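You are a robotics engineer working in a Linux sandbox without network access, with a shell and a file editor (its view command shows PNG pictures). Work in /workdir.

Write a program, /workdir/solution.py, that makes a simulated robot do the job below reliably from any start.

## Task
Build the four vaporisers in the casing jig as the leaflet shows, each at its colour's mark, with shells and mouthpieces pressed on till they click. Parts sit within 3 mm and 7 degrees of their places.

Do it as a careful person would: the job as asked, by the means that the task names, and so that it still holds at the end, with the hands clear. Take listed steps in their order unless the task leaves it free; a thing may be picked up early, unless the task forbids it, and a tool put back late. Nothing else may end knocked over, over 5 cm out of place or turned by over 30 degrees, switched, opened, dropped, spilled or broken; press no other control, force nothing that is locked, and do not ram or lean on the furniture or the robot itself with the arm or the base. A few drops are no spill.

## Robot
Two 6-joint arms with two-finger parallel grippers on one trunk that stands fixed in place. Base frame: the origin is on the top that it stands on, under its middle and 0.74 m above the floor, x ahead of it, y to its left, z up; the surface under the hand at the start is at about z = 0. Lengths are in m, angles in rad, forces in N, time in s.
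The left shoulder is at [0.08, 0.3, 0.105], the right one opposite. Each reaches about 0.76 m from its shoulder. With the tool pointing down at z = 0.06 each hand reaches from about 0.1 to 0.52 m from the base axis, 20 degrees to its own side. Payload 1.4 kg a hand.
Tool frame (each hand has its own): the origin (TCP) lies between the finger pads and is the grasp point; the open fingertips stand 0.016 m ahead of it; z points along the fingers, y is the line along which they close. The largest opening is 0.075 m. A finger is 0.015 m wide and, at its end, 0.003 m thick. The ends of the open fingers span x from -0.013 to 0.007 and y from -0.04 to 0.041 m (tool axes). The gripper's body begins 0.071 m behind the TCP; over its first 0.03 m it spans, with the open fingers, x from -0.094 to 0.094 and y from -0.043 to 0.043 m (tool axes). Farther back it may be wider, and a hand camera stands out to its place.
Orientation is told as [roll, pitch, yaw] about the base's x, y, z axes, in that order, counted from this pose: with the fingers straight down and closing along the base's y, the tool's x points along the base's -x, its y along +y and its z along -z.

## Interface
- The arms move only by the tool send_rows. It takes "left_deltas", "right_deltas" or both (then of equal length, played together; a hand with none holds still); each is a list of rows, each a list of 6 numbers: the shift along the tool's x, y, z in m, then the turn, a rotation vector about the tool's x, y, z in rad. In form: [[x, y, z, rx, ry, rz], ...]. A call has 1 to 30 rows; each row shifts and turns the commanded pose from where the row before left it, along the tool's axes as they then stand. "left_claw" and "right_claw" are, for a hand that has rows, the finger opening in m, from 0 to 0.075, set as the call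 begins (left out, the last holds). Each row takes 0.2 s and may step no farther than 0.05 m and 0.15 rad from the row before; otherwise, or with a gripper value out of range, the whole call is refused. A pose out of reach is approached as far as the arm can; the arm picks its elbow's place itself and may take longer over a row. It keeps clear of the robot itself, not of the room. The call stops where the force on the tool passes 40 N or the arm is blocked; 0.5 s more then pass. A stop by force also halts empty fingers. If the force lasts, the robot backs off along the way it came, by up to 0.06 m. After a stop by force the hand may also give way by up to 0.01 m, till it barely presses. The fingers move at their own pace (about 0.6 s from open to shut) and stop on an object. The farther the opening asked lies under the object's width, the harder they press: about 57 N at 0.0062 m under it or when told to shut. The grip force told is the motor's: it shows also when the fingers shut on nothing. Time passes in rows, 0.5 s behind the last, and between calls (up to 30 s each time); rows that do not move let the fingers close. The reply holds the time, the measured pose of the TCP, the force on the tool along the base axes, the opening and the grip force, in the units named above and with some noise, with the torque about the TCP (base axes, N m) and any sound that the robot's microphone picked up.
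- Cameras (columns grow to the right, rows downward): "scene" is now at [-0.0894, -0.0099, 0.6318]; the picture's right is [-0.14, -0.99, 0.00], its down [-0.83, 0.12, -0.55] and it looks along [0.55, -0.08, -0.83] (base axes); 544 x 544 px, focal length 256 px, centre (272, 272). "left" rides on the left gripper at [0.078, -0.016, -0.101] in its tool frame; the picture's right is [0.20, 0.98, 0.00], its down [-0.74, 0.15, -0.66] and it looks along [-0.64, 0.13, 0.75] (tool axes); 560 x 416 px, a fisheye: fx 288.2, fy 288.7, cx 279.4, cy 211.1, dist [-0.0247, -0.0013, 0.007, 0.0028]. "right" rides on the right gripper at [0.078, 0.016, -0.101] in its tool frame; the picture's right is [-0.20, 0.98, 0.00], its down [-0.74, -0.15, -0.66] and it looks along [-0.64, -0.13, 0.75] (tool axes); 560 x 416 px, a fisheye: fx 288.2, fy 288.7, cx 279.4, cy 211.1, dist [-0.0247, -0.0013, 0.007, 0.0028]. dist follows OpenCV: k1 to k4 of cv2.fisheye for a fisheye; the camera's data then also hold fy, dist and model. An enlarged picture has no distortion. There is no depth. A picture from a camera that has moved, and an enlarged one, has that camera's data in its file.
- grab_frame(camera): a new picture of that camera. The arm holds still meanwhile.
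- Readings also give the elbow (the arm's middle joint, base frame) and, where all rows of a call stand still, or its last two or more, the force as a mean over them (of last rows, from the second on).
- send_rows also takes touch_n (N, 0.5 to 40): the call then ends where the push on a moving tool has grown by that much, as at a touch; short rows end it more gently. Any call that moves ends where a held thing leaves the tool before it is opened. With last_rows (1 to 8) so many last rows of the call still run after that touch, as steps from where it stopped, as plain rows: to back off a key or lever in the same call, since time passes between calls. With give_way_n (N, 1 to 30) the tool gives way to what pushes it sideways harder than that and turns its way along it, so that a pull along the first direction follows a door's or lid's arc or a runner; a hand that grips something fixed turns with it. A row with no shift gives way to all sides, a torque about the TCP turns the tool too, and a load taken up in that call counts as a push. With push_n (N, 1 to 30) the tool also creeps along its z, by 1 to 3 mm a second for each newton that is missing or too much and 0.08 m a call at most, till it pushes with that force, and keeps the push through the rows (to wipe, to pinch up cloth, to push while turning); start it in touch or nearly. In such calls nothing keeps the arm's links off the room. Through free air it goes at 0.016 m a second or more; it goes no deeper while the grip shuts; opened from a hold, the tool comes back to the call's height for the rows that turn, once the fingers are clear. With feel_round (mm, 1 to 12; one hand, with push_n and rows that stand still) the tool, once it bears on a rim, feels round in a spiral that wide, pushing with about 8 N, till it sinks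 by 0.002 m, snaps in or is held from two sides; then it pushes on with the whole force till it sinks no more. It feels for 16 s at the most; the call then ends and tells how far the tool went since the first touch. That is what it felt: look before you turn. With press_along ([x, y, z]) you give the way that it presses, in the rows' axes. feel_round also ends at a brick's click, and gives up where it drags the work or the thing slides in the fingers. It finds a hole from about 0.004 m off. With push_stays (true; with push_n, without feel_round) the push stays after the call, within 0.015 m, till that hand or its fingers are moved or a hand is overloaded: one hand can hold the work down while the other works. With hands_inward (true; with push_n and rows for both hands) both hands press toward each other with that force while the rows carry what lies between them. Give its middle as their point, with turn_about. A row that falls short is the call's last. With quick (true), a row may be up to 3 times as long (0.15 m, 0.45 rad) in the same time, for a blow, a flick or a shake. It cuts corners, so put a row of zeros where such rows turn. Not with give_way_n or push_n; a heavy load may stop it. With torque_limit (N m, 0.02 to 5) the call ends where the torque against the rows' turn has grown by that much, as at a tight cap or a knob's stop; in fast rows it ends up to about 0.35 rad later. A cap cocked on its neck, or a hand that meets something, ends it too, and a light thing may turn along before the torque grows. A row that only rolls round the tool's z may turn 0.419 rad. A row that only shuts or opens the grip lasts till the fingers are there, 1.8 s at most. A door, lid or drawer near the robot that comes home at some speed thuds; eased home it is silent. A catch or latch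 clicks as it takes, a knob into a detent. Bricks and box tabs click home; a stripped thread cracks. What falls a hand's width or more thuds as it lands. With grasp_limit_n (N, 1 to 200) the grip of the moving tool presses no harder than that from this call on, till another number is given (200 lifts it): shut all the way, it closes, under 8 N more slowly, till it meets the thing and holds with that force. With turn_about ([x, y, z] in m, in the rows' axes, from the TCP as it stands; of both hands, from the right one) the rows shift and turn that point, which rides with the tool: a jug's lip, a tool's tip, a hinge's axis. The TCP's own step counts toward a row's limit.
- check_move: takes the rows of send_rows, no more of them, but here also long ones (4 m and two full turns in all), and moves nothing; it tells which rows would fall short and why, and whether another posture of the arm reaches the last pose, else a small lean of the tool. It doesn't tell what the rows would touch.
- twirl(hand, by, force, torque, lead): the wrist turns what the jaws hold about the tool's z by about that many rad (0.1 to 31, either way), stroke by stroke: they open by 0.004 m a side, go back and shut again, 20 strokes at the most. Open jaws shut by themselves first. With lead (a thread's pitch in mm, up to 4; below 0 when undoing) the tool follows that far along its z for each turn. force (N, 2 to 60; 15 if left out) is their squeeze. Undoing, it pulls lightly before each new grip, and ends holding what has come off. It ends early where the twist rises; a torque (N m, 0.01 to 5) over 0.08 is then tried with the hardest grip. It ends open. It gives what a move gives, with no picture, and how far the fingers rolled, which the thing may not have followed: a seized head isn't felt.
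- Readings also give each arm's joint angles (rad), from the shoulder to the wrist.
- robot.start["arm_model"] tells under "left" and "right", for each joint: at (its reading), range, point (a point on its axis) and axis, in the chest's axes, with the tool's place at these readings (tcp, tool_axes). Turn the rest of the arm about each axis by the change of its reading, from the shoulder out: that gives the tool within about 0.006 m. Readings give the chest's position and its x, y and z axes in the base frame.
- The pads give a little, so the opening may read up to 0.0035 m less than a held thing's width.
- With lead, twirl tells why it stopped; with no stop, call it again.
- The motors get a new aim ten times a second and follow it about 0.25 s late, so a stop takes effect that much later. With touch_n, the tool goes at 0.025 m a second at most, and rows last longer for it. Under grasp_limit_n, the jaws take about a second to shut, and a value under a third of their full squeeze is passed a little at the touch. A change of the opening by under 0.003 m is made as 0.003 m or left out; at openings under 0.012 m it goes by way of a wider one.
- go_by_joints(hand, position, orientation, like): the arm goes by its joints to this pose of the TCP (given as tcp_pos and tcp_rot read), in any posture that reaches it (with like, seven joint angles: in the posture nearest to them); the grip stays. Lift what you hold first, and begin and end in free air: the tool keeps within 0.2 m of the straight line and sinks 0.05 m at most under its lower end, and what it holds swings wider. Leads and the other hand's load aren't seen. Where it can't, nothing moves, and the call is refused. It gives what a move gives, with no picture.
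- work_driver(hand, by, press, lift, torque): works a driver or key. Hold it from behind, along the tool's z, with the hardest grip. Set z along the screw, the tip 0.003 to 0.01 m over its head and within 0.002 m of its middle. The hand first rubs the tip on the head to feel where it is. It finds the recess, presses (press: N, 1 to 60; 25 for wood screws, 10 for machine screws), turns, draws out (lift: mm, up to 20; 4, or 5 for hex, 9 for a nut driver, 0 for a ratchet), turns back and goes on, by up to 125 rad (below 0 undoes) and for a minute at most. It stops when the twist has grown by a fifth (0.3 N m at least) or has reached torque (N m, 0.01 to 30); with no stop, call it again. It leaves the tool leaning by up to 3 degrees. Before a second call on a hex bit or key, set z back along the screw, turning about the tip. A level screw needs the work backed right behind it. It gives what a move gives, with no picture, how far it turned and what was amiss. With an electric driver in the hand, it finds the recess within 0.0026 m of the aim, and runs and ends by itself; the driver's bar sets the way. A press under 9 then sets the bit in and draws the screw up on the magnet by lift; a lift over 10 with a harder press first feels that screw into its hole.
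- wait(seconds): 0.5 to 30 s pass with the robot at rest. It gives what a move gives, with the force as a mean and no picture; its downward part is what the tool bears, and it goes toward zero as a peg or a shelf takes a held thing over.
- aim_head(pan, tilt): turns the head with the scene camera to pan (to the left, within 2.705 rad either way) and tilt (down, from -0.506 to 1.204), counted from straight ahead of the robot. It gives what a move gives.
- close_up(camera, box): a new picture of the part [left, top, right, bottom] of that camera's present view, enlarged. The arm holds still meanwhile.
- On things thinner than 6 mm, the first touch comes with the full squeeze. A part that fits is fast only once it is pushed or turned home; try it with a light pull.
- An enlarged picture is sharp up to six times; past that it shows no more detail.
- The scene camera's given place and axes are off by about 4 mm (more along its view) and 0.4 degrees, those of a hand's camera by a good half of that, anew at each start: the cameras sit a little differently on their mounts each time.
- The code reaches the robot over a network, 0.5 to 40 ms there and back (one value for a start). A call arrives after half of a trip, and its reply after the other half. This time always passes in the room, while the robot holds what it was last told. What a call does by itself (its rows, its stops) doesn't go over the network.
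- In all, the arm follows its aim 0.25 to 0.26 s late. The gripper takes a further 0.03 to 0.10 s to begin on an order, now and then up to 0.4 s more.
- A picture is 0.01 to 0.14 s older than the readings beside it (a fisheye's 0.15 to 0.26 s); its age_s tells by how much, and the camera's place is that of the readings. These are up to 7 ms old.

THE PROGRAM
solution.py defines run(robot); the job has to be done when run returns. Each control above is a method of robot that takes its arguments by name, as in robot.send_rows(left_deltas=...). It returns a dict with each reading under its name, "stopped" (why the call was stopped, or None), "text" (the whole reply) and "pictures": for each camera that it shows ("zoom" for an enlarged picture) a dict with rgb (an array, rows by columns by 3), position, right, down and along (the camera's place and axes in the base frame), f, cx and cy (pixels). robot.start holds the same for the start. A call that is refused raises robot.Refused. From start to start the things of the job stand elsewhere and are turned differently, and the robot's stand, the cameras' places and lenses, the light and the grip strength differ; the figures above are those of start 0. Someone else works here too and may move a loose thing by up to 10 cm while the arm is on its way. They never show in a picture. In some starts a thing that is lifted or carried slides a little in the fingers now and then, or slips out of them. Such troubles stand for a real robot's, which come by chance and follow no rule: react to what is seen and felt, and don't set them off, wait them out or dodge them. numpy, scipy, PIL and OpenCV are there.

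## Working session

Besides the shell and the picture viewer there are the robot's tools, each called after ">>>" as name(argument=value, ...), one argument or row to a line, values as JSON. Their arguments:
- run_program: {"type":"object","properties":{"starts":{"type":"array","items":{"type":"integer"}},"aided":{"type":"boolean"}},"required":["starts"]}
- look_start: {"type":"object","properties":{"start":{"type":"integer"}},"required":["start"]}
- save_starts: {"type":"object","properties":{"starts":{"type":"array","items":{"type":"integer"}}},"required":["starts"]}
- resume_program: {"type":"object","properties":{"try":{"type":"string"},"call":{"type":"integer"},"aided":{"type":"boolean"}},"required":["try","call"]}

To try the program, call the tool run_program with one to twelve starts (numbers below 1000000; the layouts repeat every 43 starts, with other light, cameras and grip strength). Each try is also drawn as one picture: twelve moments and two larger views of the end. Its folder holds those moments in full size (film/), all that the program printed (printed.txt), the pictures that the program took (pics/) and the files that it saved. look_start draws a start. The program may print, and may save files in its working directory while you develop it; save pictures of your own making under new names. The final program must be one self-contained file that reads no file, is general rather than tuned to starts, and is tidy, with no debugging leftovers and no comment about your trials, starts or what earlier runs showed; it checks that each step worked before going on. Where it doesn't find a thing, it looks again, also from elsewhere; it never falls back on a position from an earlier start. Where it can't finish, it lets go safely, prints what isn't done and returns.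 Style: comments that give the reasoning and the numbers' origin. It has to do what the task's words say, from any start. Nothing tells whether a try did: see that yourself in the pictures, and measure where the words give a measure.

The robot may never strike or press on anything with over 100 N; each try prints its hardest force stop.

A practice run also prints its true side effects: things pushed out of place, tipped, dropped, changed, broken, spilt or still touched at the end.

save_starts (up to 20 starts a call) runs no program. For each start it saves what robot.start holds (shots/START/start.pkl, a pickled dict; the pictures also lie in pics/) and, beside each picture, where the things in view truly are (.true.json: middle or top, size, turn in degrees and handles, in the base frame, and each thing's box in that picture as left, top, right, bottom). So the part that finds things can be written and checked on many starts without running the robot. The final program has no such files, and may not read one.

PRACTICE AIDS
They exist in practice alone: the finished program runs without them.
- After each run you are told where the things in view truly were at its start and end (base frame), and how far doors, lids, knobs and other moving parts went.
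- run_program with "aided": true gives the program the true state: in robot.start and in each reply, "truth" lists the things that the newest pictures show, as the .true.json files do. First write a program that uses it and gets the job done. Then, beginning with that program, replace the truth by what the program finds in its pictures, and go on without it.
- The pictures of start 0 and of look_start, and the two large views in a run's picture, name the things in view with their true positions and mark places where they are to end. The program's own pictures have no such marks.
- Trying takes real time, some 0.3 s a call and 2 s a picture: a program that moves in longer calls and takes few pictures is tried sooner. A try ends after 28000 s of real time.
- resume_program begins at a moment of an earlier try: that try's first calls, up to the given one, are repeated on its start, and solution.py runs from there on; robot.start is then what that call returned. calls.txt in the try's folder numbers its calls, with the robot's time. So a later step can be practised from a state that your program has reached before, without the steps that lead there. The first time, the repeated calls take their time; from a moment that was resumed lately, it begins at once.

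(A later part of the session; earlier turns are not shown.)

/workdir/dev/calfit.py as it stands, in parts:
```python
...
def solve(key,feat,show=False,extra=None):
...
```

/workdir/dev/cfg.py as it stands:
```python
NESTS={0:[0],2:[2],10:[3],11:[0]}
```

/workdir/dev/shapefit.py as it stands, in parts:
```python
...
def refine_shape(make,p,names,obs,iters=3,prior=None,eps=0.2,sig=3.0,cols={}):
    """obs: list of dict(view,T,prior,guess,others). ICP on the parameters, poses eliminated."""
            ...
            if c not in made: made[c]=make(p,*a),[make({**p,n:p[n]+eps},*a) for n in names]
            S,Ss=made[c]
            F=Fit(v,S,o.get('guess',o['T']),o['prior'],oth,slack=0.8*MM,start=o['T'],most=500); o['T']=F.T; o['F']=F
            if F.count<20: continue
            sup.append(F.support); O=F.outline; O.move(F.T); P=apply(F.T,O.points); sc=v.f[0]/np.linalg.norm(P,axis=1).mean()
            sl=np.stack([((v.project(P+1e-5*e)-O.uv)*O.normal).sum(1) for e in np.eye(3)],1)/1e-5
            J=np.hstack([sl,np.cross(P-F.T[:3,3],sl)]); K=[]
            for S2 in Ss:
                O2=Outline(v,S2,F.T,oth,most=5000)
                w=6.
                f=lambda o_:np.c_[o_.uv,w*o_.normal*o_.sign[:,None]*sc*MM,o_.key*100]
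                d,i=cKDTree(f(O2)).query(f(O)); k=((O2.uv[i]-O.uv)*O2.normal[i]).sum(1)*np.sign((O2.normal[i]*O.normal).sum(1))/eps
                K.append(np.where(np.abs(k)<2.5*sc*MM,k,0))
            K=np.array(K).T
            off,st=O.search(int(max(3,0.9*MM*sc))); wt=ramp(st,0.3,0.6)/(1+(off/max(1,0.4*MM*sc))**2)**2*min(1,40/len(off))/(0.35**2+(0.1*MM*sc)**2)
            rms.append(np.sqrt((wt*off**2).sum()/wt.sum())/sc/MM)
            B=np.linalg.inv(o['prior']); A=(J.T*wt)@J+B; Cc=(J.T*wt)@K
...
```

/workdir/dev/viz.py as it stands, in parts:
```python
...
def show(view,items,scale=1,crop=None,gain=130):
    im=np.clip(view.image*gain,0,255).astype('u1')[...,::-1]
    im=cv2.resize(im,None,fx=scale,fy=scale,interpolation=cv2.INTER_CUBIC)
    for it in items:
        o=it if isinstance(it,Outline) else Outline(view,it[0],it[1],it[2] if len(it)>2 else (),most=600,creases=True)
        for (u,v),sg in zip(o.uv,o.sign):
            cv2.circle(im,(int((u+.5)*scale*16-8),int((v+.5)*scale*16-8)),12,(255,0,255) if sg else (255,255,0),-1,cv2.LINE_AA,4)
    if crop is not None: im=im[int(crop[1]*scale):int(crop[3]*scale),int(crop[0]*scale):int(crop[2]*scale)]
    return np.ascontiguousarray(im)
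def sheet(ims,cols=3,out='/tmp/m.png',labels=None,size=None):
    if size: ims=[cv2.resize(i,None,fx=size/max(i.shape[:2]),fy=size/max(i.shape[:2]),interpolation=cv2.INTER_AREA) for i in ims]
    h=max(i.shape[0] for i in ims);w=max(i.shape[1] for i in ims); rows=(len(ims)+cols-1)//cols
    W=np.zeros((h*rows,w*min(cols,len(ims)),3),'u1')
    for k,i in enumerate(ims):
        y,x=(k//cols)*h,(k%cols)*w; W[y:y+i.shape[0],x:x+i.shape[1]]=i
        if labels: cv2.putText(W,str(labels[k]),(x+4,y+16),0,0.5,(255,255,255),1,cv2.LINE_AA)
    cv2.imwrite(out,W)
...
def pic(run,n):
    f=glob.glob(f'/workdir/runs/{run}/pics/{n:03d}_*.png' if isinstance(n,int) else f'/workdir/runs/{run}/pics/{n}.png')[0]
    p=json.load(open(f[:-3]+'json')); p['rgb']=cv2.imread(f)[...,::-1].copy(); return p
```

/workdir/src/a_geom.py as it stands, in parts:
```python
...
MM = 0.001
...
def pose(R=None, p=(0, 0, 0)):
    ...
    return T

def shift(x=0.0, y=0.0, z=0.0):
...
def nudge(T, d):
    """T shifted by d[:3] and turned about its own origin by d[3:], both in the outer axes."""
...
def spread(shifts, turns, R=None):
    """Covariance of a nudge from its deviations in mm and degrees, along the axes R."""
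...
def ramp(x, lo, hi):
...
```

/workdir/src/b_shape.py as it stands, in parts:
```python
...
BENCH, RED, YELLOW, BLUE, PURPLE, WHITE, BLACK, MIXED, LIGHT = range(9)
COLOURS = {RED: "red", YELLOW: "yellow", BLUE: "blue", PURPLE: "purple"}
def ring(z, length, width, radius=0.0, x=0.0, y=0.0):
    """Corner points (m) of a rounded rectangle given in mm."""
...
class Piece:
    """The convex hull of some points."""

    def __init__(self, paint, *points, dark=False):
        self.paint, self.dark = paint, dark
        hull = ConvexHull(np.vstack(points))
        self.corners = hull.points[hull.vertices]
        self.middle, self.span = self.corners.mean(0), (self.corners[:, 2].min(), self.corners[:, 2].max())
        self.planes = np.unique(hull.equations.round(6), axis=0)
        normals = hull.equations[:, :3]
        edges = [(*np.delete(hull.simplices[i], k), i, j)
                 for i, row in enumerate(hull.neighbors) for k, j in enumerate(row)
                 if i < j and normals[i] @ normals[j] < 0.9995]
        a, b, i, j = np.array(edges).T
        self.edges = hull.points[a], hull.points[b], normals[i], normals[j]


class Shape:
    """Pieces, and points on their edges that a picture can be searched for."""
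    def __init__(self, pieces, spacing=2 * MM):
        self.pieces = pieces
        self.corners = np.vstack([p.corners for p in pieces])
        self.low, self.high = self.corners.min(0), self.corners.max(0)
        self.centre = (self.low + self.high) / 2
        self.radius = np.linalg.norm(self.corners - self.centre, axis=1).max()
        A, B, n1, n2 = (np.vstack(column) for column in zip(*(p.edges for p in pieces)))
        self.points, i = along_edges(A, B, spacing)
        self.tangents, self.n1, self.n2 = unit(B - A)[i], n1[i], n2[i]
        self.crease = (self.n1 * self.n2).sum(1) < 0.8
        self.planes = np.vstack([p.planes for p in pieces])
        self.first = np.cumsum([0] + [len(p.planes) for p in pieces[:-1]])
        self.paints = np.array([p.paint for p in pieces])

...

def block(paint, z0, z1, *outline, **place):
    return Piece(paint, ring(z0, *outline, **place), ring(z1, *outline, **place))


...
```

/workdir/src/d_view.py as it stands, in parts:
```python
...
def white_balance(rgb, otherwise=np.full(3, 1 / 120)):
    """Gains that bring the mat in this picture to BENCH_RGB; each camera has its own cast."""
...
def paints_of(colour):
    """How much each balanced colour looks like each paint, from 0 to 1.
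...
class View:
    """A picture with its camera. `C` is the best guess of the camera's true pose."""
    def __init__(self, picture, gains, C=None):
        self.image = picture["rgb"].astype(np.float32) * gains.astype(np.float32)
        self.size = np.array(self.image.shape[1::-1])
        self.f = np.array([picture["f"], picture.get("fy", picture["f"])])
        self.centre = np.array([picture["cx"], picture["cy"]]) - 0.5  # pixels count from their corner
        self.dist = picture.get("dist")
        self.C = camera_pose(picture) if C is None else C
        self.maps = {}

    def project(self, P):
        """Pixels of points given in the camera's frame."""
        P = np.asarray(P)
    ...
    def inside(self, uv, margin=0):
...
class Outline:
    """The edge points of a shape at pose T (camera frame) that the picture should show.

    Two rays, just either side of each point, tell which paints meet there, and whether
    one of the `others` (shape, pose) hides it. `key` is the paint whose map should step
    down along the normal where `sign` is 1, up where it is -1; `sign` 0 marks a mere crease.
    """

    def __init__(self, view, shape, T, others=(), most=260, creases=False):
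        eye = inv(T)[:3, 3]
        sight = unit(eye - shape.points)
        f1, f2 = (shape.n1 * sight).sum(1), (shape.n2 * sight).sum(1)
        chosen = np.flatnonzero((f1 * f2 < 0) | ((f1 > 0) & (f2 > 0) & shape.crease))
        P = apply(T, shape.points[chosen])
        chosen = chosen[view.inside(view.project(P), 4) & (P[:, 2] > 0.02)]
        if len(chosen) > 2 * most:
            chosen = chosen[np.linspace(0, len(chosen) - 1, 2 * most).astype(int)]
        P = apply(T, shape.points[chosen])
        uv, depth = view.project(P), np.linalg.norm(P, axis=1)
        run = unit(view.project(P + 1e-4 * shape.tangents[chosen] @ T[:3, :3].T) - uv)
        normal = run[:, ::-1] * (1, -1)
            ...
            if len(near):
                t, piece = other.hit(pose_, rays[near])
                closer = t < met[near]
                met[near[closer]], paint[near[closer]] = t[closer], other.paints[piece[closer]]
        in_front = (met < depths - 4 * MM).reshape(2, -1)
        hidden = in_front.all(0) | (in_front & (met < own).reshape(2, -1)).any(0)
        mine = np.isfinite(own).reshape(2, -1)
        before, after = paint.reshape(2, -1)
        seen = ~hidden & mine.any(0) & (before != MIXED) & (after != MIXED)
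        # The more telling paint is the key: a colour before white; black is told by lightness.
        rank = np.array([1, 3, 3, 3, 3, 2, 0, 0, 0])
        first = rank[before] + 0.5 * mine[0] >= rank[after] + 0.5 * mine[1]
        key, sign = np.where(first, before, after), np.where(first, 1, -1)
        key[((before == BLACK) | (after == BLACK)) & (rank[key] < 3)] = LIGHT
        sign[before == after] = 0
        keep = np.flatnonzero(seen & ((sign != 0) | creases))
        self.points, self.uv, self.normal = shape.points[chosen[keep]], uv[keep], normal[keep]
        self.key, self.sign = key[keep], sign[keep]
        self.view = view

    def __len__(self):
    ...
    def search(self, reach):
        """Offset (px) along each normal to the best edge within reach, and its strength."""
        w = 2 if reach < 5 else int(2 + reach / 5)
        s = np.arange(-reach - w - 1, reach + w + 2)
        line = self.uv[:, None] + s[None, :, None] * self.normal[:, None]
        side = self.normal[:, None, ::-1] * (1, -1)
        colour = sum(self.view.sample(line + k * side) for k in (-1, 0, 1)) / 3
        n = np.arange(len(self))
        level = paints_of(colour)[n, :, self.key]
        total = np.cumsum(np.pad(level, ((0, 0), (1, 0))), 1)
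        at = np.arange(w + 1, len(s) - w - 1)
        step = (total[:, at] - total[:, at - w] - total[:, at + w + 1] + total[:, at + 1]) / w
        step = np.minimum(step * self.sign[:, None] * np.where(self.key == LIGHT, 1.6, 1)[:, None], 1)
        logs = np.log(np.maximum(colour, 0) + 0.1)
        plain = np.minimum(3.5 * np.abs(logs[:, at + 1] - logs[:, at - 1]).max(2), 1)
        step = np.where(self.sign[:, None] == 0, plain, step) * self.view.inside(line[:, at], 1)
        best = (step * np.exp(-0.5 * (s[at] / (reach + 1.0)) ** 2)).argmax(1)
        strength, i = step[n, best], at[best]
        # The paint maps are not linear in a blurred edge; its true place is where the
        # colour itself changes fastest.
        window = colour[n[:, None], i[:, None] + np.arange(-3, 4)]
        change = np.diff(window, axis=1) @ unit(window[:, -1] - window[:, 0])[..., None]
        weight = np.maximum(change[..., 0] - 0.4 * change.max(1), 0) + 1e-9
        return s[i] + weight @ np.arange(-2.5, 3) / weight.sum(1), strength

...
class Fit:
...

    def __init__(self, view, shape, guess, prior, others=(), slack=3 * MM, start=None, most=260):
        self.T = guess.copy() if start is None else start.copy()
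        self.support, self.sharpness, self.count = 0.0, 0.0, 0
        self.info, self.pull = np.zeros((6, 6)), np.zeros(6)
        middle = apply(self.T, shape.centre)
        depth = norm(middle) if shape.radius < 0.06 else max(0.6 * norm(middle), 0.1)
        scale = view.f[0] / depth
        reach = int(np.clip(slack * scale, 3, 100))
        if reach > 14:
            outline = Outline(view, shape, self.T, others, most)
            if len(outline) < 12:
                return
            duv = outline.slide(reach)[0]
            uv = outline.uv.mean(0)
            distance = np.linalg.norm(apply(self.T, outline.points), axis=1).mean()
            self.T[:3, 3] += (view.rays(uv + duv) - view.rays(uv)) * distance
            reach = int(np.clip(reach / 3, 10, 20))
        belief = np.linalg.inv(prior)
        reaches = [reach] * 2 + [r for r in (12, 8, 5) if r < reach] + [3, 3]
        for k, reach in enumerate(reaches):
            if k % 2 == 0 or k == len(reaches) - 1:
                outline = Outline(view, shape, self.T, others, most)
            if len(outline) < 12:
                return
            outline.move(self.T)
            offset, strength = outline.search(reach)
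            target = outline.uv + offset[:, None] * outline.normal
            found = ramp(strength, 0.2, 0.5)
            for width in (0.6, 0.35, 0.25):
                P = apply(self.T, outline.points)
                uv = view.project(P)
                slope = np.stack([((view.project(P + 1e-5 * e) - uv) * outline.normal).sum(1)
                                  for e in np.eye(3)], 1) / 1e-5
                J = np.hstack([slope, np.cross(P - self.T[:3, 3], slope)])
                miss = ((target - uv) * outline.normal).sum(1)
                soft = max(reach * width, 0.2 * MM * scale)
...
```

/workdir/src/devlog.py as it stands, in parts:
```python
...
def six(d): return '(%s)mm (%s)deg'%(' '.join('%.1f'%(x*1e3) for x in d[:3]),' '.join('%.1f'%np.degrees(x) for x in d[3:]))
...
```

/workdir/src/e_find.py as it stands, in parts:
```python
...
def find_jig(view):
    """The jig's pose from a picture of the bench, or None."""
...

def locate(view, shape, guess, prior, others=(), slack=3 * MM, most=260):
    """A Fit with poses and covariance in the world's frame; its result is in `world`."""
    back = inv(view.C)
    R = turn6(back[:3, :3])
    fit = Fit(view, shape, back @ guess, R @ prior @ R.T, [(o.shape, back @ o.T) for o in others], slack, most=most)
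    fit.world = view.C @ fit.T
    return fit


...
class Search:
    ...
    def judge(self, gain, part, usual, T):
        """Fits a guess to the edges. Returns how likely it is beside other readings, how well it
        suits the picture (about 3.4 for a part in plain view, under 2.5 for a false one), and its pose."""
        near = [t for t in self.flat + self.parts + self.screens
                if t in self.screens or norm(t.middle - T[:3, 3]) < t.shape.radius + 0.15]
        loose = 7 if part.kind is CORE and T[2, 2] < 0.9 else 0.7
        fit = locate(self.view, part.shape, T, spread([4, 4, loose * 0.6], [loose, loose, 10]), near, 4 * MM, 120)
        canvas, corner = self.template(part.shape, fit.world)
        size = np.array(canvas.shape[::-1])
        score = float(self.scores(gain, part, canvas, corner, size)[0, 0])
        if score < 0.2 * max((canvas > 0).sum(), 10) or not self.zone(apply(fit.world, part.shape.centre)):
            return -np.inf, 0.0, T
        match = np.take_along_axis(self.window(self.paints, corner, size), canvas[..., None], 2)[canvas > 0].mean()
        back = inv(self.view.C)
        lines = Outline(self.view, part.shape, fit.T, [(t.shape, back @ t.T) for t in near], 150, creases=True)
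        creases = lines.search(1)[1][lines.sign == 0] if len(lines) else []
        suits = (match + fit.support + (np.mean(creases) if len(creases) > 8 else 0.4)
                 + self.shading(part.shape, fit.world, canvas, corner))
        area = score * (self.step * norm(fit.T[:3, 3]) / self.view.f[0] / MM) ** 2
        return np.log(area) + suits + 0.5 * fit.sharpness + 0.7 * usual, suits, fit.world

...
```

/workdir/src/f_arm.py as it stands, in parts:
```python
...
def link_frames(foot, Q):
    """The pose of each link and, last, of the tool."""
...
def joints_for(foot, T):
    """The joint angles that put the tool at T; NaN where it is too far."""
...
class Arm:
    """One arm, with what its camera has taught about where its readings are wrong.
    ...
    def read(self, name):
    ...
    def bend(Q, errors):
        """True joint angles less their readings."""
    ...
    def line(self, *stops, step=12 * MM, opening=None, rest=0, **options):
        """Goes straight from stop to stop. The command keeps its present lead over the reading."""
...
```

```bash
cd /workdir && export OMP_NUM_THREADS=1 OPENBLAS_NUM_THREADS=1 && python3 - <<'E'
import sys; sys.path.insert(0,'dev')
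from viz import *
from f_arm import *
from devlog import six
from scipy.optimize import least_squares
run='009_start2'
p=pic(run,7)
v=View(p,white_balance(p['rgb'][200:350,200:350])); J=find_jig(v); J=locate(v,JIG,J,spread([5,5,.1],[.1,.1,3])).world
p0=pic(run,'000_right'); T0=None
M=pose(np.array([[-0.20,0.98,0],[-0.74,-0.15,-0.66],[-0.64,-0.13,0.75]]).T,(0.078,0.016,-0.101)); u,_,w=np.linalg.svd(M[:3,:3]); M[:3,:3]=u@w
foot=shift(0.06,-0.3,0.105); O=[]
for n in (37,41,43,45,48,50,52,55,57,59):
    p=pic(run,n); v=View(p,white_balance(p['rgb']))
    F=locate(v,JIG,J,spread(20,5),slack=40*MM); F=locate(v,JIG,F.world,spread(20,5),slack=6*MM);F=locate(v,JIG,F.world,spread(20,5),slack=2*MM)
    O.append((n,joints_for(foot,v.C@inv(M)),F))
    print(n,'%.2f'%F.support,six(gap(J,F.world)),six(np.sqrt(np.diag(np.linalg.inv(F.info)))))
e0=np.r_[np.zeros(12),Arm.GIVE,np.zeros(6)]; sd=np.sqrt(np.diag(Arm.DOUBT)); sd[:2]=.02; sd[5]=.05; sd[19:]=1*DEG
def cam(e,q): return link_frames(nudge(foot,e[:6]),q+Arm.bend(q,e))[-1]@nudge(M,e[16:])
for use in (O,O[1:]):
    def res(e): return np.r_[np.concatenate([np.linalg.solve(np.linalg.cholesky(np.linalg.inv(F.info)+Arm.REST),gap(inv(cam(e,q))@J,F.T)) for n,q,F in use]),(e-e0)/sd]
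    R=least_squares(res,e0,x_scale=.01); e=R.x
    print(R.cost,six(e[:6]),(e[6:16]/DEG).round(2),six(e[16:]))
    for n,q,F in O: print(n,six(gap(J,cam(e,q)@F.T)))
E
```

```text
37 0.87 (-9.2 10.4 -2.1)mm (1.2 1.0 2.3)deg (0.1 0.3 0.7)mm (0.5 0.9 0.3)deg
41 0.77 (-11.4 22.2 13.5)mm (3.0 -2.0 1.8)deg (0.1 0.2 0.3)mm (0.3 0.3 0.2)deg
43 0.79 (-9.6 23.2 13.9)mm (3.2 -2.8 1.7)deg (0.1 0.1 0.3)mm (0.4 0.3 0.2)deg
45 0.84 (-5.8 23.3 13.5)mm (3.1 -3.3 2.0)deg (0.1 0.1 0.3)mm (0.5 0.3 0.2)deg
48 0.68 (-5.3 20.6 12.2)mm (2.8 -4.2 1.8)deg (0.1 0.2 0.3)mm (0.4 0.5 0.4)deg
50 0.84 (-6.4 22.7 10.0)mm (2.9 -2.8 2.6)deg (0.1 0.1 0.3)mm (0.5 0.4 0.2)deg
52 0.72 (-12.4 24.2 17.7)mm (3.5 -2.5 1.5)deg (0.1 0.2 0.6)mm (0.3 0.2 0.2)deg
55 0.88 (-9.8 23.4 22.6)mm (3.1 -2.8 1.1)deg (0.1 0.2 0.5)mm (0.2 0.2 0.2)deg
57 0.70 (-6.3 21.5 23.2)mm (2.9 -3.8 0.8)deg (0.1 0.2 0.5)mm (0.3 0.2 0.3)deg
59 0.68 (-4.7 20.1 23.7)mm (2.9 -3.6 0.5)deg (0.1 0.2 0.5)mm (0.2 0.2 0.3)deg
33.29745235325537 (19.2 0.7 -0.3)mm (-0.4 -0.6 -0.8)deg [-0.1  -0.13  0.85  2.49 -1.9   1.24  0.04  0.06  0.31  0.78] (0.3 0.4 -1.0)mm (-0.4 -0.8 0.0)deg
37 (-1.3 -0.3 -2.2)mm (-0.7 4.4 0.0)deg
41 (-0.4 -0.1 -0.1)mm (0.2 0.5 -0.0)deg
43 (0.8 -1.1 -0.2)mm (0.0 -0.1 -0.4)deg
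45 (-0.1 0.7 0.5)mm (0.1 0.2 0.1)deg
48 (0.2 -0.0 0.1)mm (0.2 -0.8 0.1)deg
50 (-0.7 0.5 -0.0)mm (-0.1 0.6 0.3)deg
52 (-0.4 1.8 -0.9)mm (0.6 -0.1 0.4)deg
55 (0.3 0.0 -0.1)mm (-0.2 -0.1 0.1)deg
57 (-0.0 -0.3 0.3)mm (-0.1 -0.5 0.0)deg
59 (0.9 -1.0 0.4)mm (-0.1 -0.3 -0.2)deg
15.88371698492785 (21.7 0.7 -0.2)mm (-0.3 -0.3 -0.6)deg [-0.07  0.34  0.47  3.19 -1.93  1.89  0.04  0.05  0.27  1.05] (0.1 1.1 -2.4)mm (0.2 -0.7 -0.2)deg
37 (-3.9 -1.0 -2.0)mm (-1.2 6.1 0.1)deg
41 (-0.3 -0.3 0.2)mm (-0.1 0.4 -0.0)deg
43 (0.5 -0.6 -0.3)mm (0.0 0.0 -0.3)deg
45 (-0.6 0.8 0.1)mm (0.2 0.5 -0.0)deg
48 (0.1 -0.4 -0.1)mm (0.0 -0.7 -0.0)deg
50 (-1.1 0.6 -0.3)mm (-0.1 0.8 0.3)deg
52 (0.1 1.1 -0.5)mm (0.4 -0.2 0.3)deg
55 (0.4 0.2 0.2)mm (-0.1 0.0 0.1)deg
57 (-0.1 -0.1 0.1)mm (-0.0 -0.2 0.0)deg
59 (1.0 -1.1 0.3)mm (-0.1 -0.1 -0.2)deg
```

```bash
cd /workdir && export OMP_NUM_THREADS=1 OPENBLAS_NUM_THREADS=1 && cat dev/models.py | head -50; grep -n "jig\|aim\|built" runs/009_start10/dev.txt | head; python3 - <<'E'
import sys; sys.path.insert(0,'dev')
from viz import *
ims=[]
for run,n in (('009_start0',65),('009_start0',84),('009_start2',55),('009_start2',41)):
    p=pic(run,n); im=np.ascontiguousarray(np.clip((p['rgb']*white_balance(p['rgb']))**0.7*170,0,255).astype('u1')[...,::-1]); ims.append(cv2.resize(im,None,fx=1.75,fy=1.75,interpolation=cv2.INTER_CUBIC))
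sheet(ims,2)
E
```

```text
import sys; sys.path.insert(0,'/workdir/src')
from b_shape import *
CAP_P=dict(r=9.,h=9.,cb=0.6,sl=33.6,sw=19.6,sr=7.,c=1.0,H=17.)
def make_cap(p=CAP_P,paint=RED):
    body=Piece(paint,ring(0,38-2*p['cb'],24-2*p['cb'],p['r']-p['cb']),ring(p['cb'],38,24,p['r']),ring(p['h'],38,24,p['r']))
    c=p['c']
    sp=Piece(paint,ring(p['h'],p['sl'],p['sw'],p['sr']),ring(p['H']-c,p['sl'],p['sw'],p['sr']),ring(p['H'],p['sl']-2*c,p['sw']-2*c,p['sr']-c))
    return Shape([body,sp],[(ring(p['H'],29.5,15.5,2),1)])
SHELL_P=dict(r=9.,b0=63.,b1=67.,H=73.)
def make_shell(p=SHELL_P,paint=RED):
    o=(38,24,p['r'])
    return Shape([block(paint,0,p['b0'],*o),block(WHITE,p['b0'],p['b1'],*o),block(paint,p['b1'],p['H'],*o)],[(ring(p['H'],34,20,7),1),(ring(0,34,20,7),-1)])
SEAL_P=dict(r=7.,t=2.,bl=16.,bw=9.,br=2.5,H=14.,c=0.6,L=32.,W=18.)
def make_seal(p=SEAL_P):
    c=p['c']
    return Shape([block(WHITE,0,p['t'],p['L'],p['W'],p['r']),Piece(WHITE,ring(p['t'],p['bl'],p['bw'],p['br']),ring(p['H']-c,p['bl'],p['bw'],p['br']),ring(p['H'],p['bl']-2*c,p['bw']-2*c,p['br']-c)),block(BLACK,p['H']-.1,p['H']+.05,p.get('hole',3.4),p.get('hole',3.4),p.get('hole',3.4)/2-.01)],spacing=1.5*MM)
MOUTH_P=dict(r=9.,sl=33.6,sw=19.6,sr=7.,c=1.0,z1=5.,z2=12.,z3=19.,nl=22.,nw=11.,nr=4.,H=31.,nc=1.2,tl=22.,tw=11.)
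def make_mouth(p=MOUTH_P,paint=RED):
    c=p['c'];n=p['nc']
    return Shape([Piece(paint,ring(0,p['sl']-2*c,p['sw']-2*c,p['sr']-c),ring(c,p['sl'],p['sw'],p['sr']),ring(p['z1'],p['sl'],p['sw'],p['sr'])),
      Piece(paint,ring(p['z1'],38,24,p['r']),ring(p['z2'],38,24,p['r']),ring(p['z3'],p['nl'],p['nw'],p['nr'])),
      Piece(paint,ring(p['z3'],p['nl'],p['nw'],p['nr']),ring(p['H']-n,p['tl'],p['tw'],p['nr']),ring(p['H'],p['tl']-2*n,p['tw']-2*n,p['nr']-n))],[(ring(0,29,15,5),-1),(ring(p['H'],10,3,1.4),1)])
CORE_P=dict(r=7.5,zr=38.5,z0=42.5,z1=70.,c=1.,L=31.5,W=17.5,RL=32.,RW=18.,rr=7.5,bx0=-12.4,bx1=8.5,bw=13.,bz0=3.,bz1=21.,bc=1.,kx0=-11.4,kx1=10.,kw=14.,kr=6.5,px=13.,pw=14.,H=80.,pin=2.4)
def make_core(p=CORE_P):
    c=p['c'];b=p['bc'];bl=p['bx1']-p['bx0'];bx=(p['bx0']+p['bx1'])/2
    return Shape([Piece(WHITE,ring(p['z0'],p['L'],p['W'],p['r']),ring(p['z1']-c,p['L'],p['W'],p['r']),ring(p['z1'],p['L']-2*c,p['W']-2*c,p['r']-c)),
      block(WHITE,p['zr'],p['z0'],p['RL'],p['RW'],p['rr']),
      Piece(BLUE,ring(p['bz0'],bl-2*b,p['bw']-2*b,.6,x=bx),ring(p['bz0']+b,bl,p['bw'],1.6,x=bx),ring(p['bz1']-b,bl,p['bw'],1.6,x=bx),ring(p['bz1'],bl-2*b,p['bw']-2*b,.6,x=bx)),
      block(BLACK,p['bz1'],p['zr'],p['kx1']-p['kx0'],p['kw'],p['kr'],x=(p['kx0']+p['kx1'])/2),
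      block(MIXED,0,p['zr'],p['px']-p['bx1'],p['pw'],x=(p['px']+p['bx1'])/2),
      block(WHITE,p['z1'],p['H'],p['pin'],p['pin'],p['pin']/2-.01)],[(ring(p['z1'],9,9,4.49),1)])
MAKE=dict(cap=make_cap,shell=make_shell,seal=make_seal,mouthpiece=make_mouth,core=make_core)
PAR=dict(cap=CAP_P,shell=SHELL_P,seal=SEAL_P,mouthpiece=MOUTH_P,core=CORE_P)
FING_P=dict(i0=0.,o0=2.3,xp0=5.5,xm0=-5.5,z1=-12.,i1=0.5,o1=7.5,xp1=6.,xm1=-33.,z2=-46.,i2=2.,o2=22.,xp2=6.,xm2=-67.,z0=16.)
def make_fingers(p=FING_P,w=0.04):
    P=[]
    for s in (1,-1):
        st=[np.array([[x,s*(w*500+y),p['z%d'%k]] for x in (p['xp%d'%k],p['xm%d'%k]) for y in (p['i%d'%k],p['o%d'%k])])*MM for k in range(3)]
        P+=[Piece(BLACK,st[0],st[1]),Piece(BLACK,st[1],st[2])]
    return Shape(P,spacing=1.5*MM)
RACK_P=dict(L=240.,W=32.,t=3.,pitch=62.,sl=43.,sw=28.,sh=16.,sr=3.)
def make_rack(p=RACK_P):
    return Shape([block(BLACK,0,p['t'],p['L'],p['W'])]+[block(BLACK,p['t'],p['sh'],p['sl'],p['sw'],p['sr'],x=(k-1.5)*p['pitch']) for k in range(4)],spacing=3*MM)
HAND_P=dict(L=60.,W=18.,z0=90.,z1=102.,r=4.)
def make_handle(p=HAND_P): return Shape([block(BLUE,p['z0'],p['z1'],p['W'],p['L'],p['r'])])
LEAF_P=dict(W=424.,y=100.,z=280.)
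def make_leaf(p=LEAF_P): return Shape([Piece(WHITE,ring(0,p['W'],2,y=1),ring(p['z'],p['W'],2,y=p['y']+1))],spacing=5*MM)
3:   6   16 jig support 0.8802539809594397
64: 104  175    #21 jig sup 0.73 n 77 sup 0.93 n 209
65: 104  175    jig (0.2 -0.4 0.6)mm (-0.0 -0.0 0.1)deg sd (0.1 0.1 0.3)mm (0.2 0.2 0.1)deg
67: 105  178    #22 aim sup 0.80 n 71 sup 0.94 n 107
71: 106  182    #23 aim sup 0.84 n 69 sup 1.00 n 89
82: 119  200    #24 built sup 0.92 n 51
83: 119  200    built (1.6 -0.3 -0.1)mm (1.2 1.2 -2.4)deg
```

View /tmp/m.png

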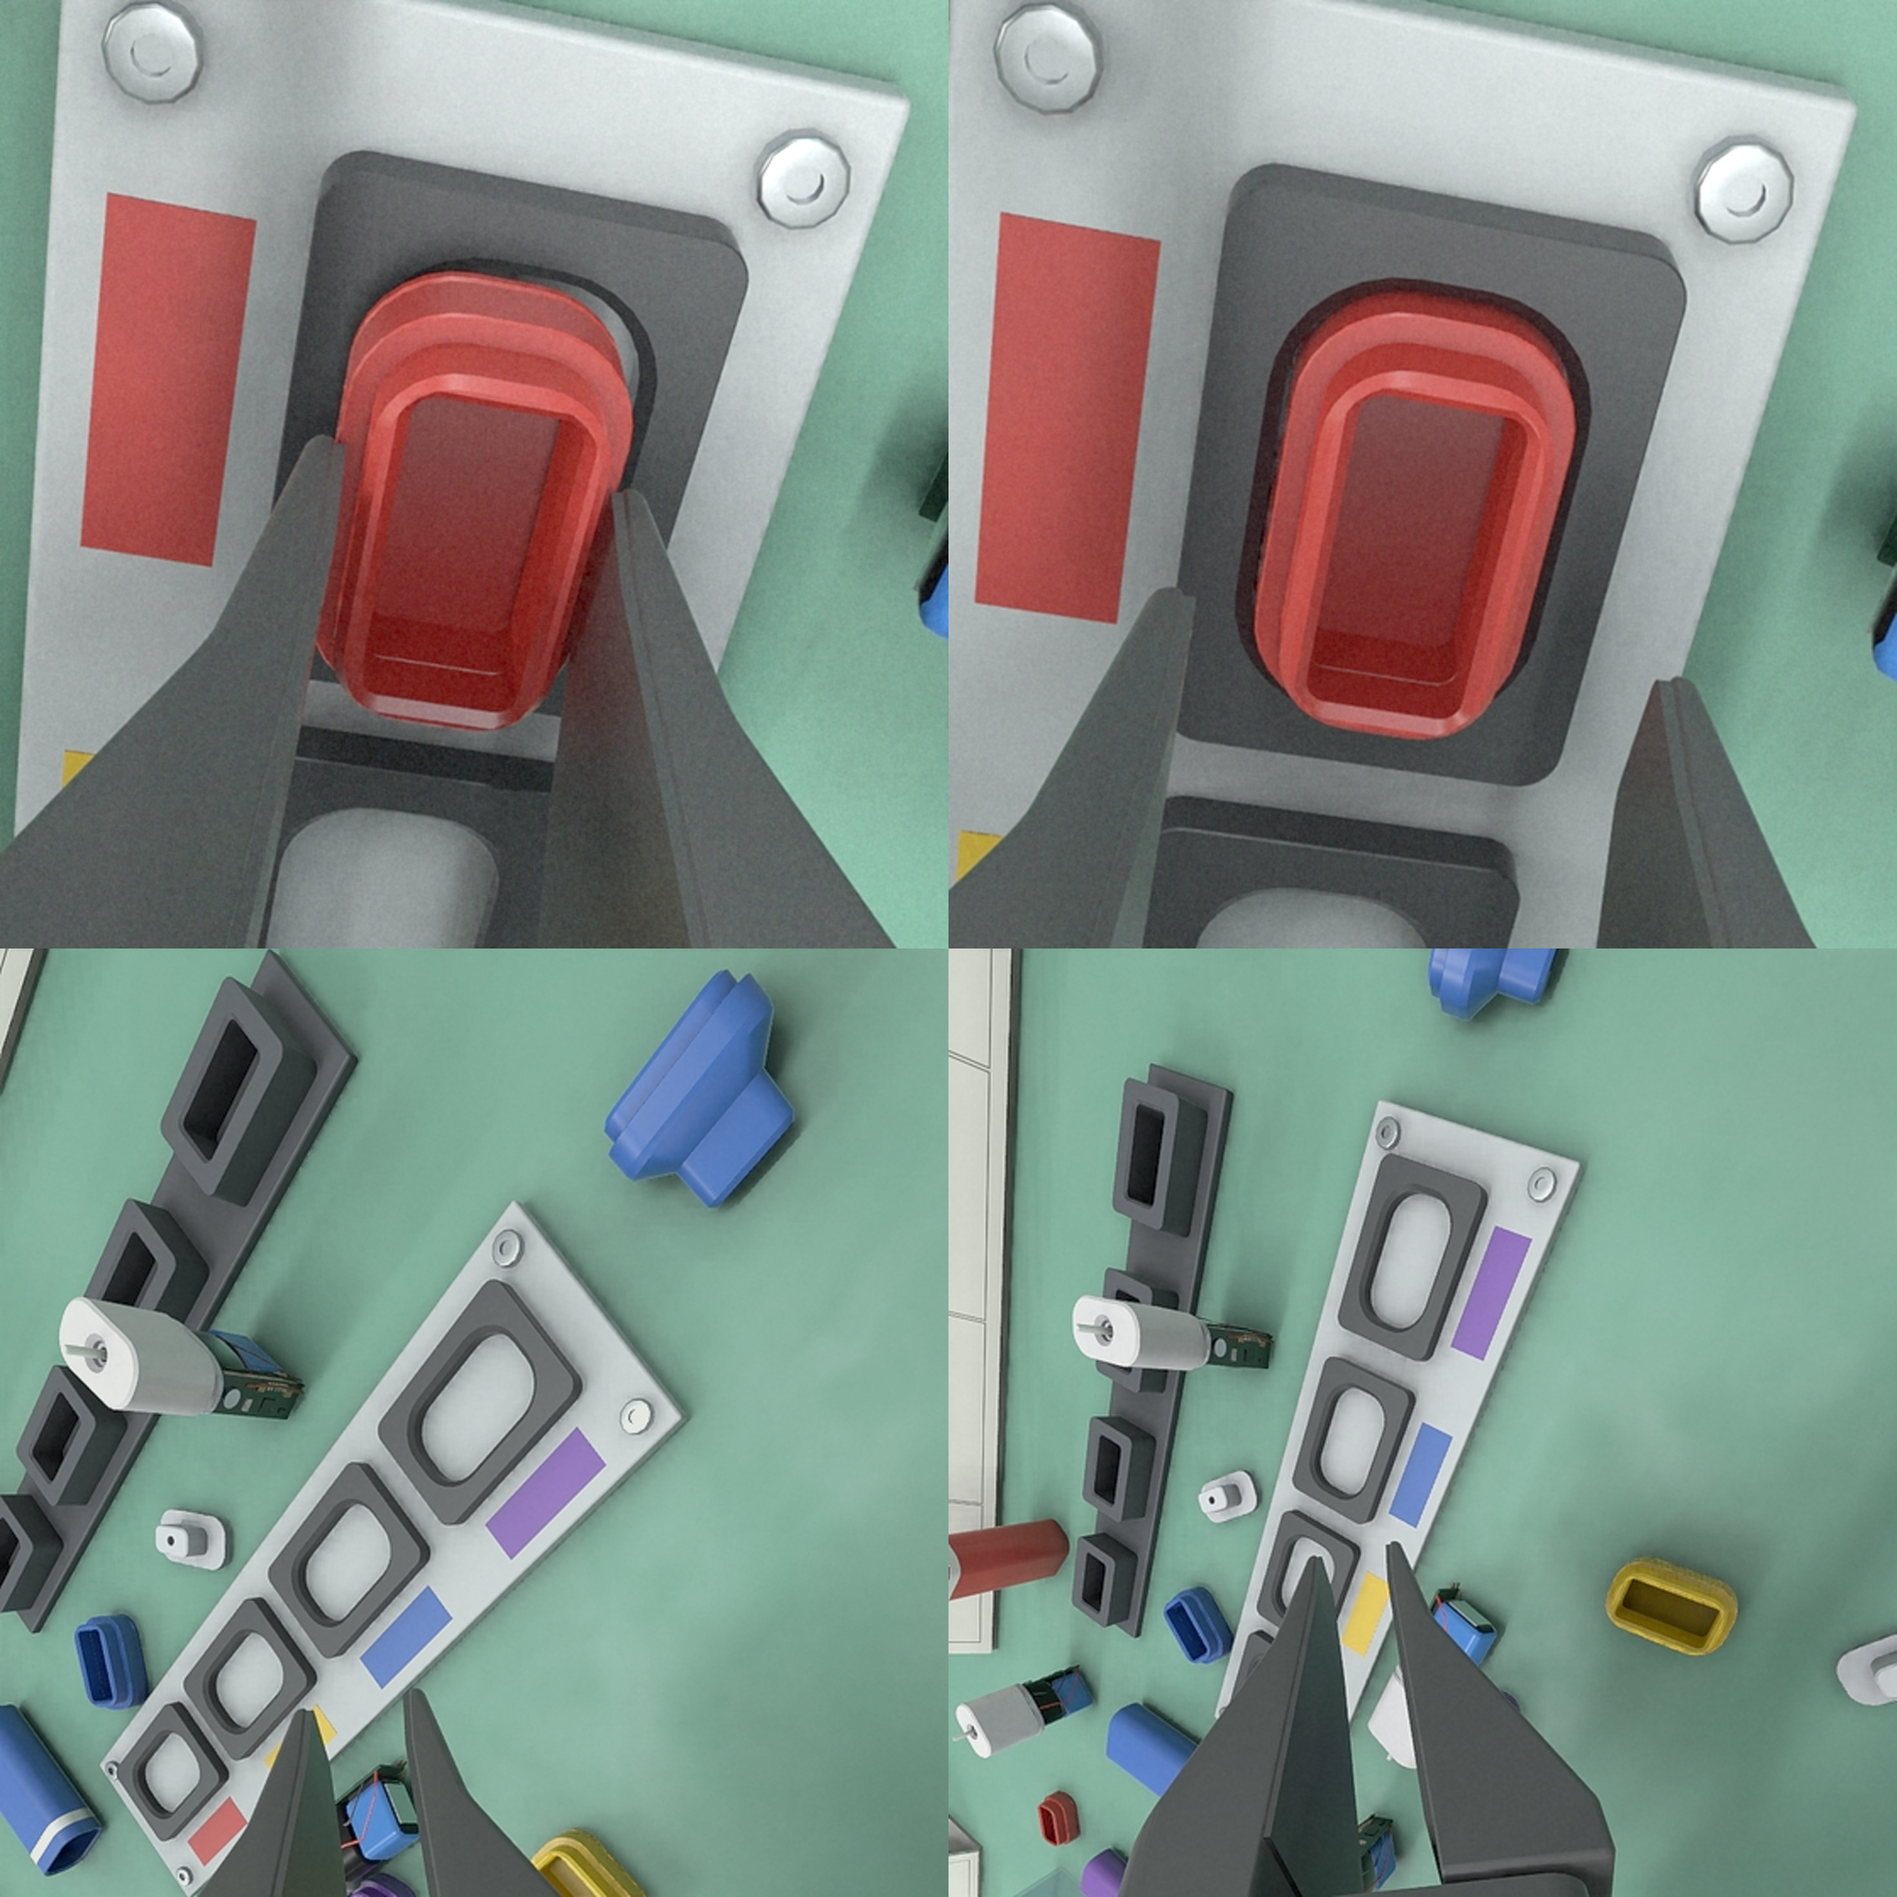

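```bash
cd /workdir && export OMP_NUM_THREADS=1 OPENBLAS_NUM_THREADS=1 && git init -q 2>/dev/null; printf 'runs\nshots\nstart0\n__pycache__\n' > .gitignore; git add -A >/dev/null 2>&1; git -c user.name=a -c user.email=a@b commit -qm "first happy path" 2>&1 | tail -1
python3 - <<'E'
import re
def sub(f,a,b):
    s=open(f).read(); assert s.count(a)==1,(f,a,s.count(a)); open(f,'w').write(s.replace(a,b))
f='src/b_shape.py'
sub(f,'''    """The convex hull of some points."""

    def __init__(self, paint, *points, dark=False):
        self.paint, self.dark = paint, dark''','''    """The convex hull of some points. A rough piece fills space, but its edges are not sought."""

    def __init__(self, paint, *points, dark=False, rough=False):
        self.paint, self.dark, self.rough = paint, dark, rough''')
sub(f,'''        self.crease = (self.n1 * self.n2).sum(1) < 0.8
''','''        self.crease = (self.n1 * self.n2).sum(1) < 0.8
        self.exact = np.repeat([not p.rough for p in pieces], [len(p.edges[0]) for p in pieces])[i]
''')
sub(f,'''def block(paint, z0, z1, *outline, **place):
    return Piece(paint, ring(z0, *outline, **place), ring(z1, *outline, **place))
''','''def block(paint, z0, z1, *outline, rough=False, **place):
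    return Piece(paint, ring(z0, *outline, **place), ring(z1, *outline, **place), rough=rough)


def filler(z0, z1, *outline, **place):
    return block(MIXED, z0, z1, *outline, rough=True, **place)
''')
f='src/d_view.py'
sub(f,'''        self.maps = {}

    def project''','''        self.maps = {}
        self.made_of = picture, gains  # DEV

    def project''')
sub(f,'''        chosen = np.flatnonzero((f1 * f2 < 0) | ((f1 > 0) & (f2 > 0) & shape.crease))''',
'''        chosen = np.flatnonzero(shape.exact & ((f1 * f2 < 0) | ((f1 > 0) & (f2 > 0) & shape.crease)))''')
sub(f,'''        seen = ~hidden & mine.any(0) & (before != MIXED) & (after != MIXED)
        # The more telling paint is the key: a colour before white; black is told by lightness.
        rank = np.array([1, 3, 3, 3, 3, 2, 0, 0, 0])
        first = rank[before] + 0.5 * mine[0] >= rank[after] + 0.5 * mine[1]
        key, sign = np.where(first, before, after), np.where(first, 1, -1)
        key[((before == BLACK) | (after == BLACK)) & (rank[key] < 3)] = LIGHT
        sign[before == after] = 0
        keep = np.flatnonzero(seen & ((sign != 0) | creases))
        self.points, self.uv, self.normal = shape.points[chosen[keep]], uv[keep], normal[keep]
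        self.key, self.sign = key[keep], sign[keep]
        self.view = view
''','''        # The more telling paint is the key: a colour before the mat; black is told by lightness.
        rank = np.array([2, 3, 3, 3, 3, 1, 0, 0])
        first = rank[before] + 0.5 * mine[0] >= rank[after] + 0.5 * mine[1]
        key, sign = np.where(first, before, after), np.where(first, 1, -1)
        grey = rank[key] < 3
        key[grey & ((before == BLACK) | (after == BLACK))] = LIGHT
        sign[(before == after) | (grey & ((before == MIXED) | (after == MIXED)))] = 0
        keep = np.flatnonzero(~hidden & mine.any(0) & ((sign != 0) | plain))
        self.points, self.uv, self.normal = shape.points[chosen[keep]], uv[keep], normal[keep]
        self.key, self.sign = key[keep], sign[keep]
        self.view, self.plain = view, plain
''')
sub(f,"most=260, creases=False):","most=260, plain=False):")
sub(f,'''    down along the normal where `sign` is 1, up where it is -1; `sign` 0 marks a mere crease.
''','''    down along the normal where `sign` is 1, up where it is -1. With `plain`, any change of
    colour counts too, though less, and edges that no paint tells (`sign` 0) are taken in.
''')
sub(f,'''        level = paints_of(colour)[n, :, self.key]
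        total = np.cumsum(np.pad(level, ((0, 0), (1, 0))), 1)
        at = np.arange(w + 1, len(s) - w - 1)
        step = (total[:, at] - total[:, at - w] - total[:, at + w + 1] + total[:, at + 1]) / w
        step = np.minimum(step * self.sign[:, None] * np.where(self.key == LIGHT, 1.6, 1)[:, None], 1)
        logs = np.log(np.maximum(colour, 0) + 0.1)
        plain = np.minimum(3.5 * np.abs(logs[:, at + 1] - logs[:, at - 1]).max(2), 1)
        step = np.where(self.sign[:, None] == 0, plain, step) * self.view.inside(line[:, at], 1)
''','''        levels = np.dstack([paints_of(colour)[n, :, self.key], np.log(np.maximum(colour, 0) + 0.15)])
        total = np.cumsum(np.pad(levels, ((0, 0), (1, 0), (0, 0))), 1)
        at = np.arange(w + 1, len(s) - w - 1)
        steps = (total[:, at] - total[:, at - w] - total[:, at + w + 1] + total[:, at + 1]) / w
        step = np.tanh(1.2 * steps[..., 0] * (self.sign * np.where(self.key == LIGHT, 1.6, 1))[:, None])
        if self.plain:
            step = np.maximum(step, 0) + 0.5 * np.tanh(4 * np.abs(steps[..., 1:]).max(2))
        step *= self.view.inside(line[:, at], 1)
''')
sub(f,'''    def __init__(self, view, shape, guess, prior, others=(), slack=3 * MM, start=None, most=260):
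''','''    def __init__(self, view, shape, guess, prior, others=(), slack=3 * MM, start=None, most=260, fine=True):
        self.args = view, shape, guess, prior, others, slack  # DEV
''')
sub(f,'''                outline = Outline(view, shape, self.T, others, most)
            if len(outline) < 12:
                return
            outline.move''','''                outline = Outline(view, shape, self.T, others, most, plain=fine and k >= 2)
            if len(outline) < 12:
                if not fine or k >= 2:
                    return
                continue
            outline.move''')
sub(f,"reaches = [reach] * 2 + [r for r in (12, 8, 5) if r < reach] + [3, 3]","reaches = [reach] * 2 + [r for r in (12, 8, 5) if r < reach] + [3] * (2 + fine)")
sub(f,"found = ramp(strength, 0.2, 0.5)","found = ramp(strength, 0.18, 0.45)")
f='src/e_find.py'
sub(f,"slack=3 * MM, most=260):","slack=3 * MM, **options):")
sub(f,"slack, most=most)","slack, **options)")
sub(f,"near, 4 * MM, 120)","near, 4 * MM,\n                     most=120, fine=False)")
sub(f,"150, creases=True)","150, plain=True)")
sub('dev/viz.py',"creases=True","plain=True")
sub('dev/shapefit.py',"O2=Outline(v,S2,F.T,oth,most=5000)","O2=Outline(v,S2,F.T,oth,most=5000,plain=True)")
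E
cat > dev/jigfit.py <<'E'
import sys; sys.path.insert(0,'/workdir/dev')
from shapefit import *
from devlog import six
P=dict(L=263.,W=69.5,py=-5.5,nl=52.1,nw=38.05,nr=4.4,nh=5.25,ml=36.,mw=13.,my=-30.45,pitch=62.,cl=43.,cw=29.,cr=11.)
def make(p):
    pieces=[block(WHITE,5.9,6,p['L'],p['W'],y=p['py']),filler(0,5.9,p['L'],p['W'],y=p['py'])]
    for k,c in enumerate(COLOURS):
        x=(k-1.5)*p['pitch']
        pieces+=[block(BLACK,6,6+p['nh'],p['nl'],p['nw'],p['nr'],x=x),block(MIXED,6+p['nh'],6.05+p['nh'],p['cl'],p['cw'],p['cr'],x=x),block(c,5.9,6.05,p['ml'],p['mw'],x=x,y=p['my'])]
    return Shape(pieces,spacing=3*MM)
if __name__=='__main__':
    obs=[]; S=make(P)
    for s in (0,2,10,11):
        run=f'009_start{s}'; p=pic(run,7); v=View(p,white_balance(p['rgb'][200:350,200:350])); J=find_jig(v)
        for f in sorted(glob.glob(f'/workdir/runs/{run}/pics/0[1-4]*_zoom.png')):
            p=pic(run,f.split('/')[-1][:-4])
            if p['position'][2]>.5: continue
            v=View(p,white_balance(p['rgb']))
            F=locate(v,S,J,spread(20,5),slack=40*MM); F=locate(v,S,F.world,spread(20,5),slack=6*MM)
            if F.support>.6 and F.count>250: obs.append(dict(view=v,T=F.T,prior=spread(20,5)))
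    print(len(obs))
    p=refine_shape(make,P,[k for k in P if k!='pitch'],obs,4)
    S=make(p); sheet([show(o['view'],[(S,o['T'])],1.75,gain=150) for o in obs[3:20:8]][:2],2)
E
time python3 dev/jigfit.py
```

```text
bash: line 96: git: command not found
23
support 0.666 rms mm 0.244 23
support 0.77 rms mm 0.219 23
support 0.772 rms mm 0.178 23
support 0.783 rms mm 0.179 23
{'L': (263.22, 0.12), 'W': (71.52, 0.06), 'py': (-6.05, 0.03), 'nl': (52.08, 0.05), 'nw': (38.06, 0.05), 'nr': (4.29, 0.05), 'nh': (5.8, 0.09), 'ml': (35.95, 0.08), 'mw': (12.88, 0.05), 'my': (-30.5, 0.04), 'cl': (41.01, 0.19), 'cw': (27.21, 0.14), 'cr': (10.68, 0.29)}
real	0m26.006s
user	0m25.456s
sys	0m0.339s
```

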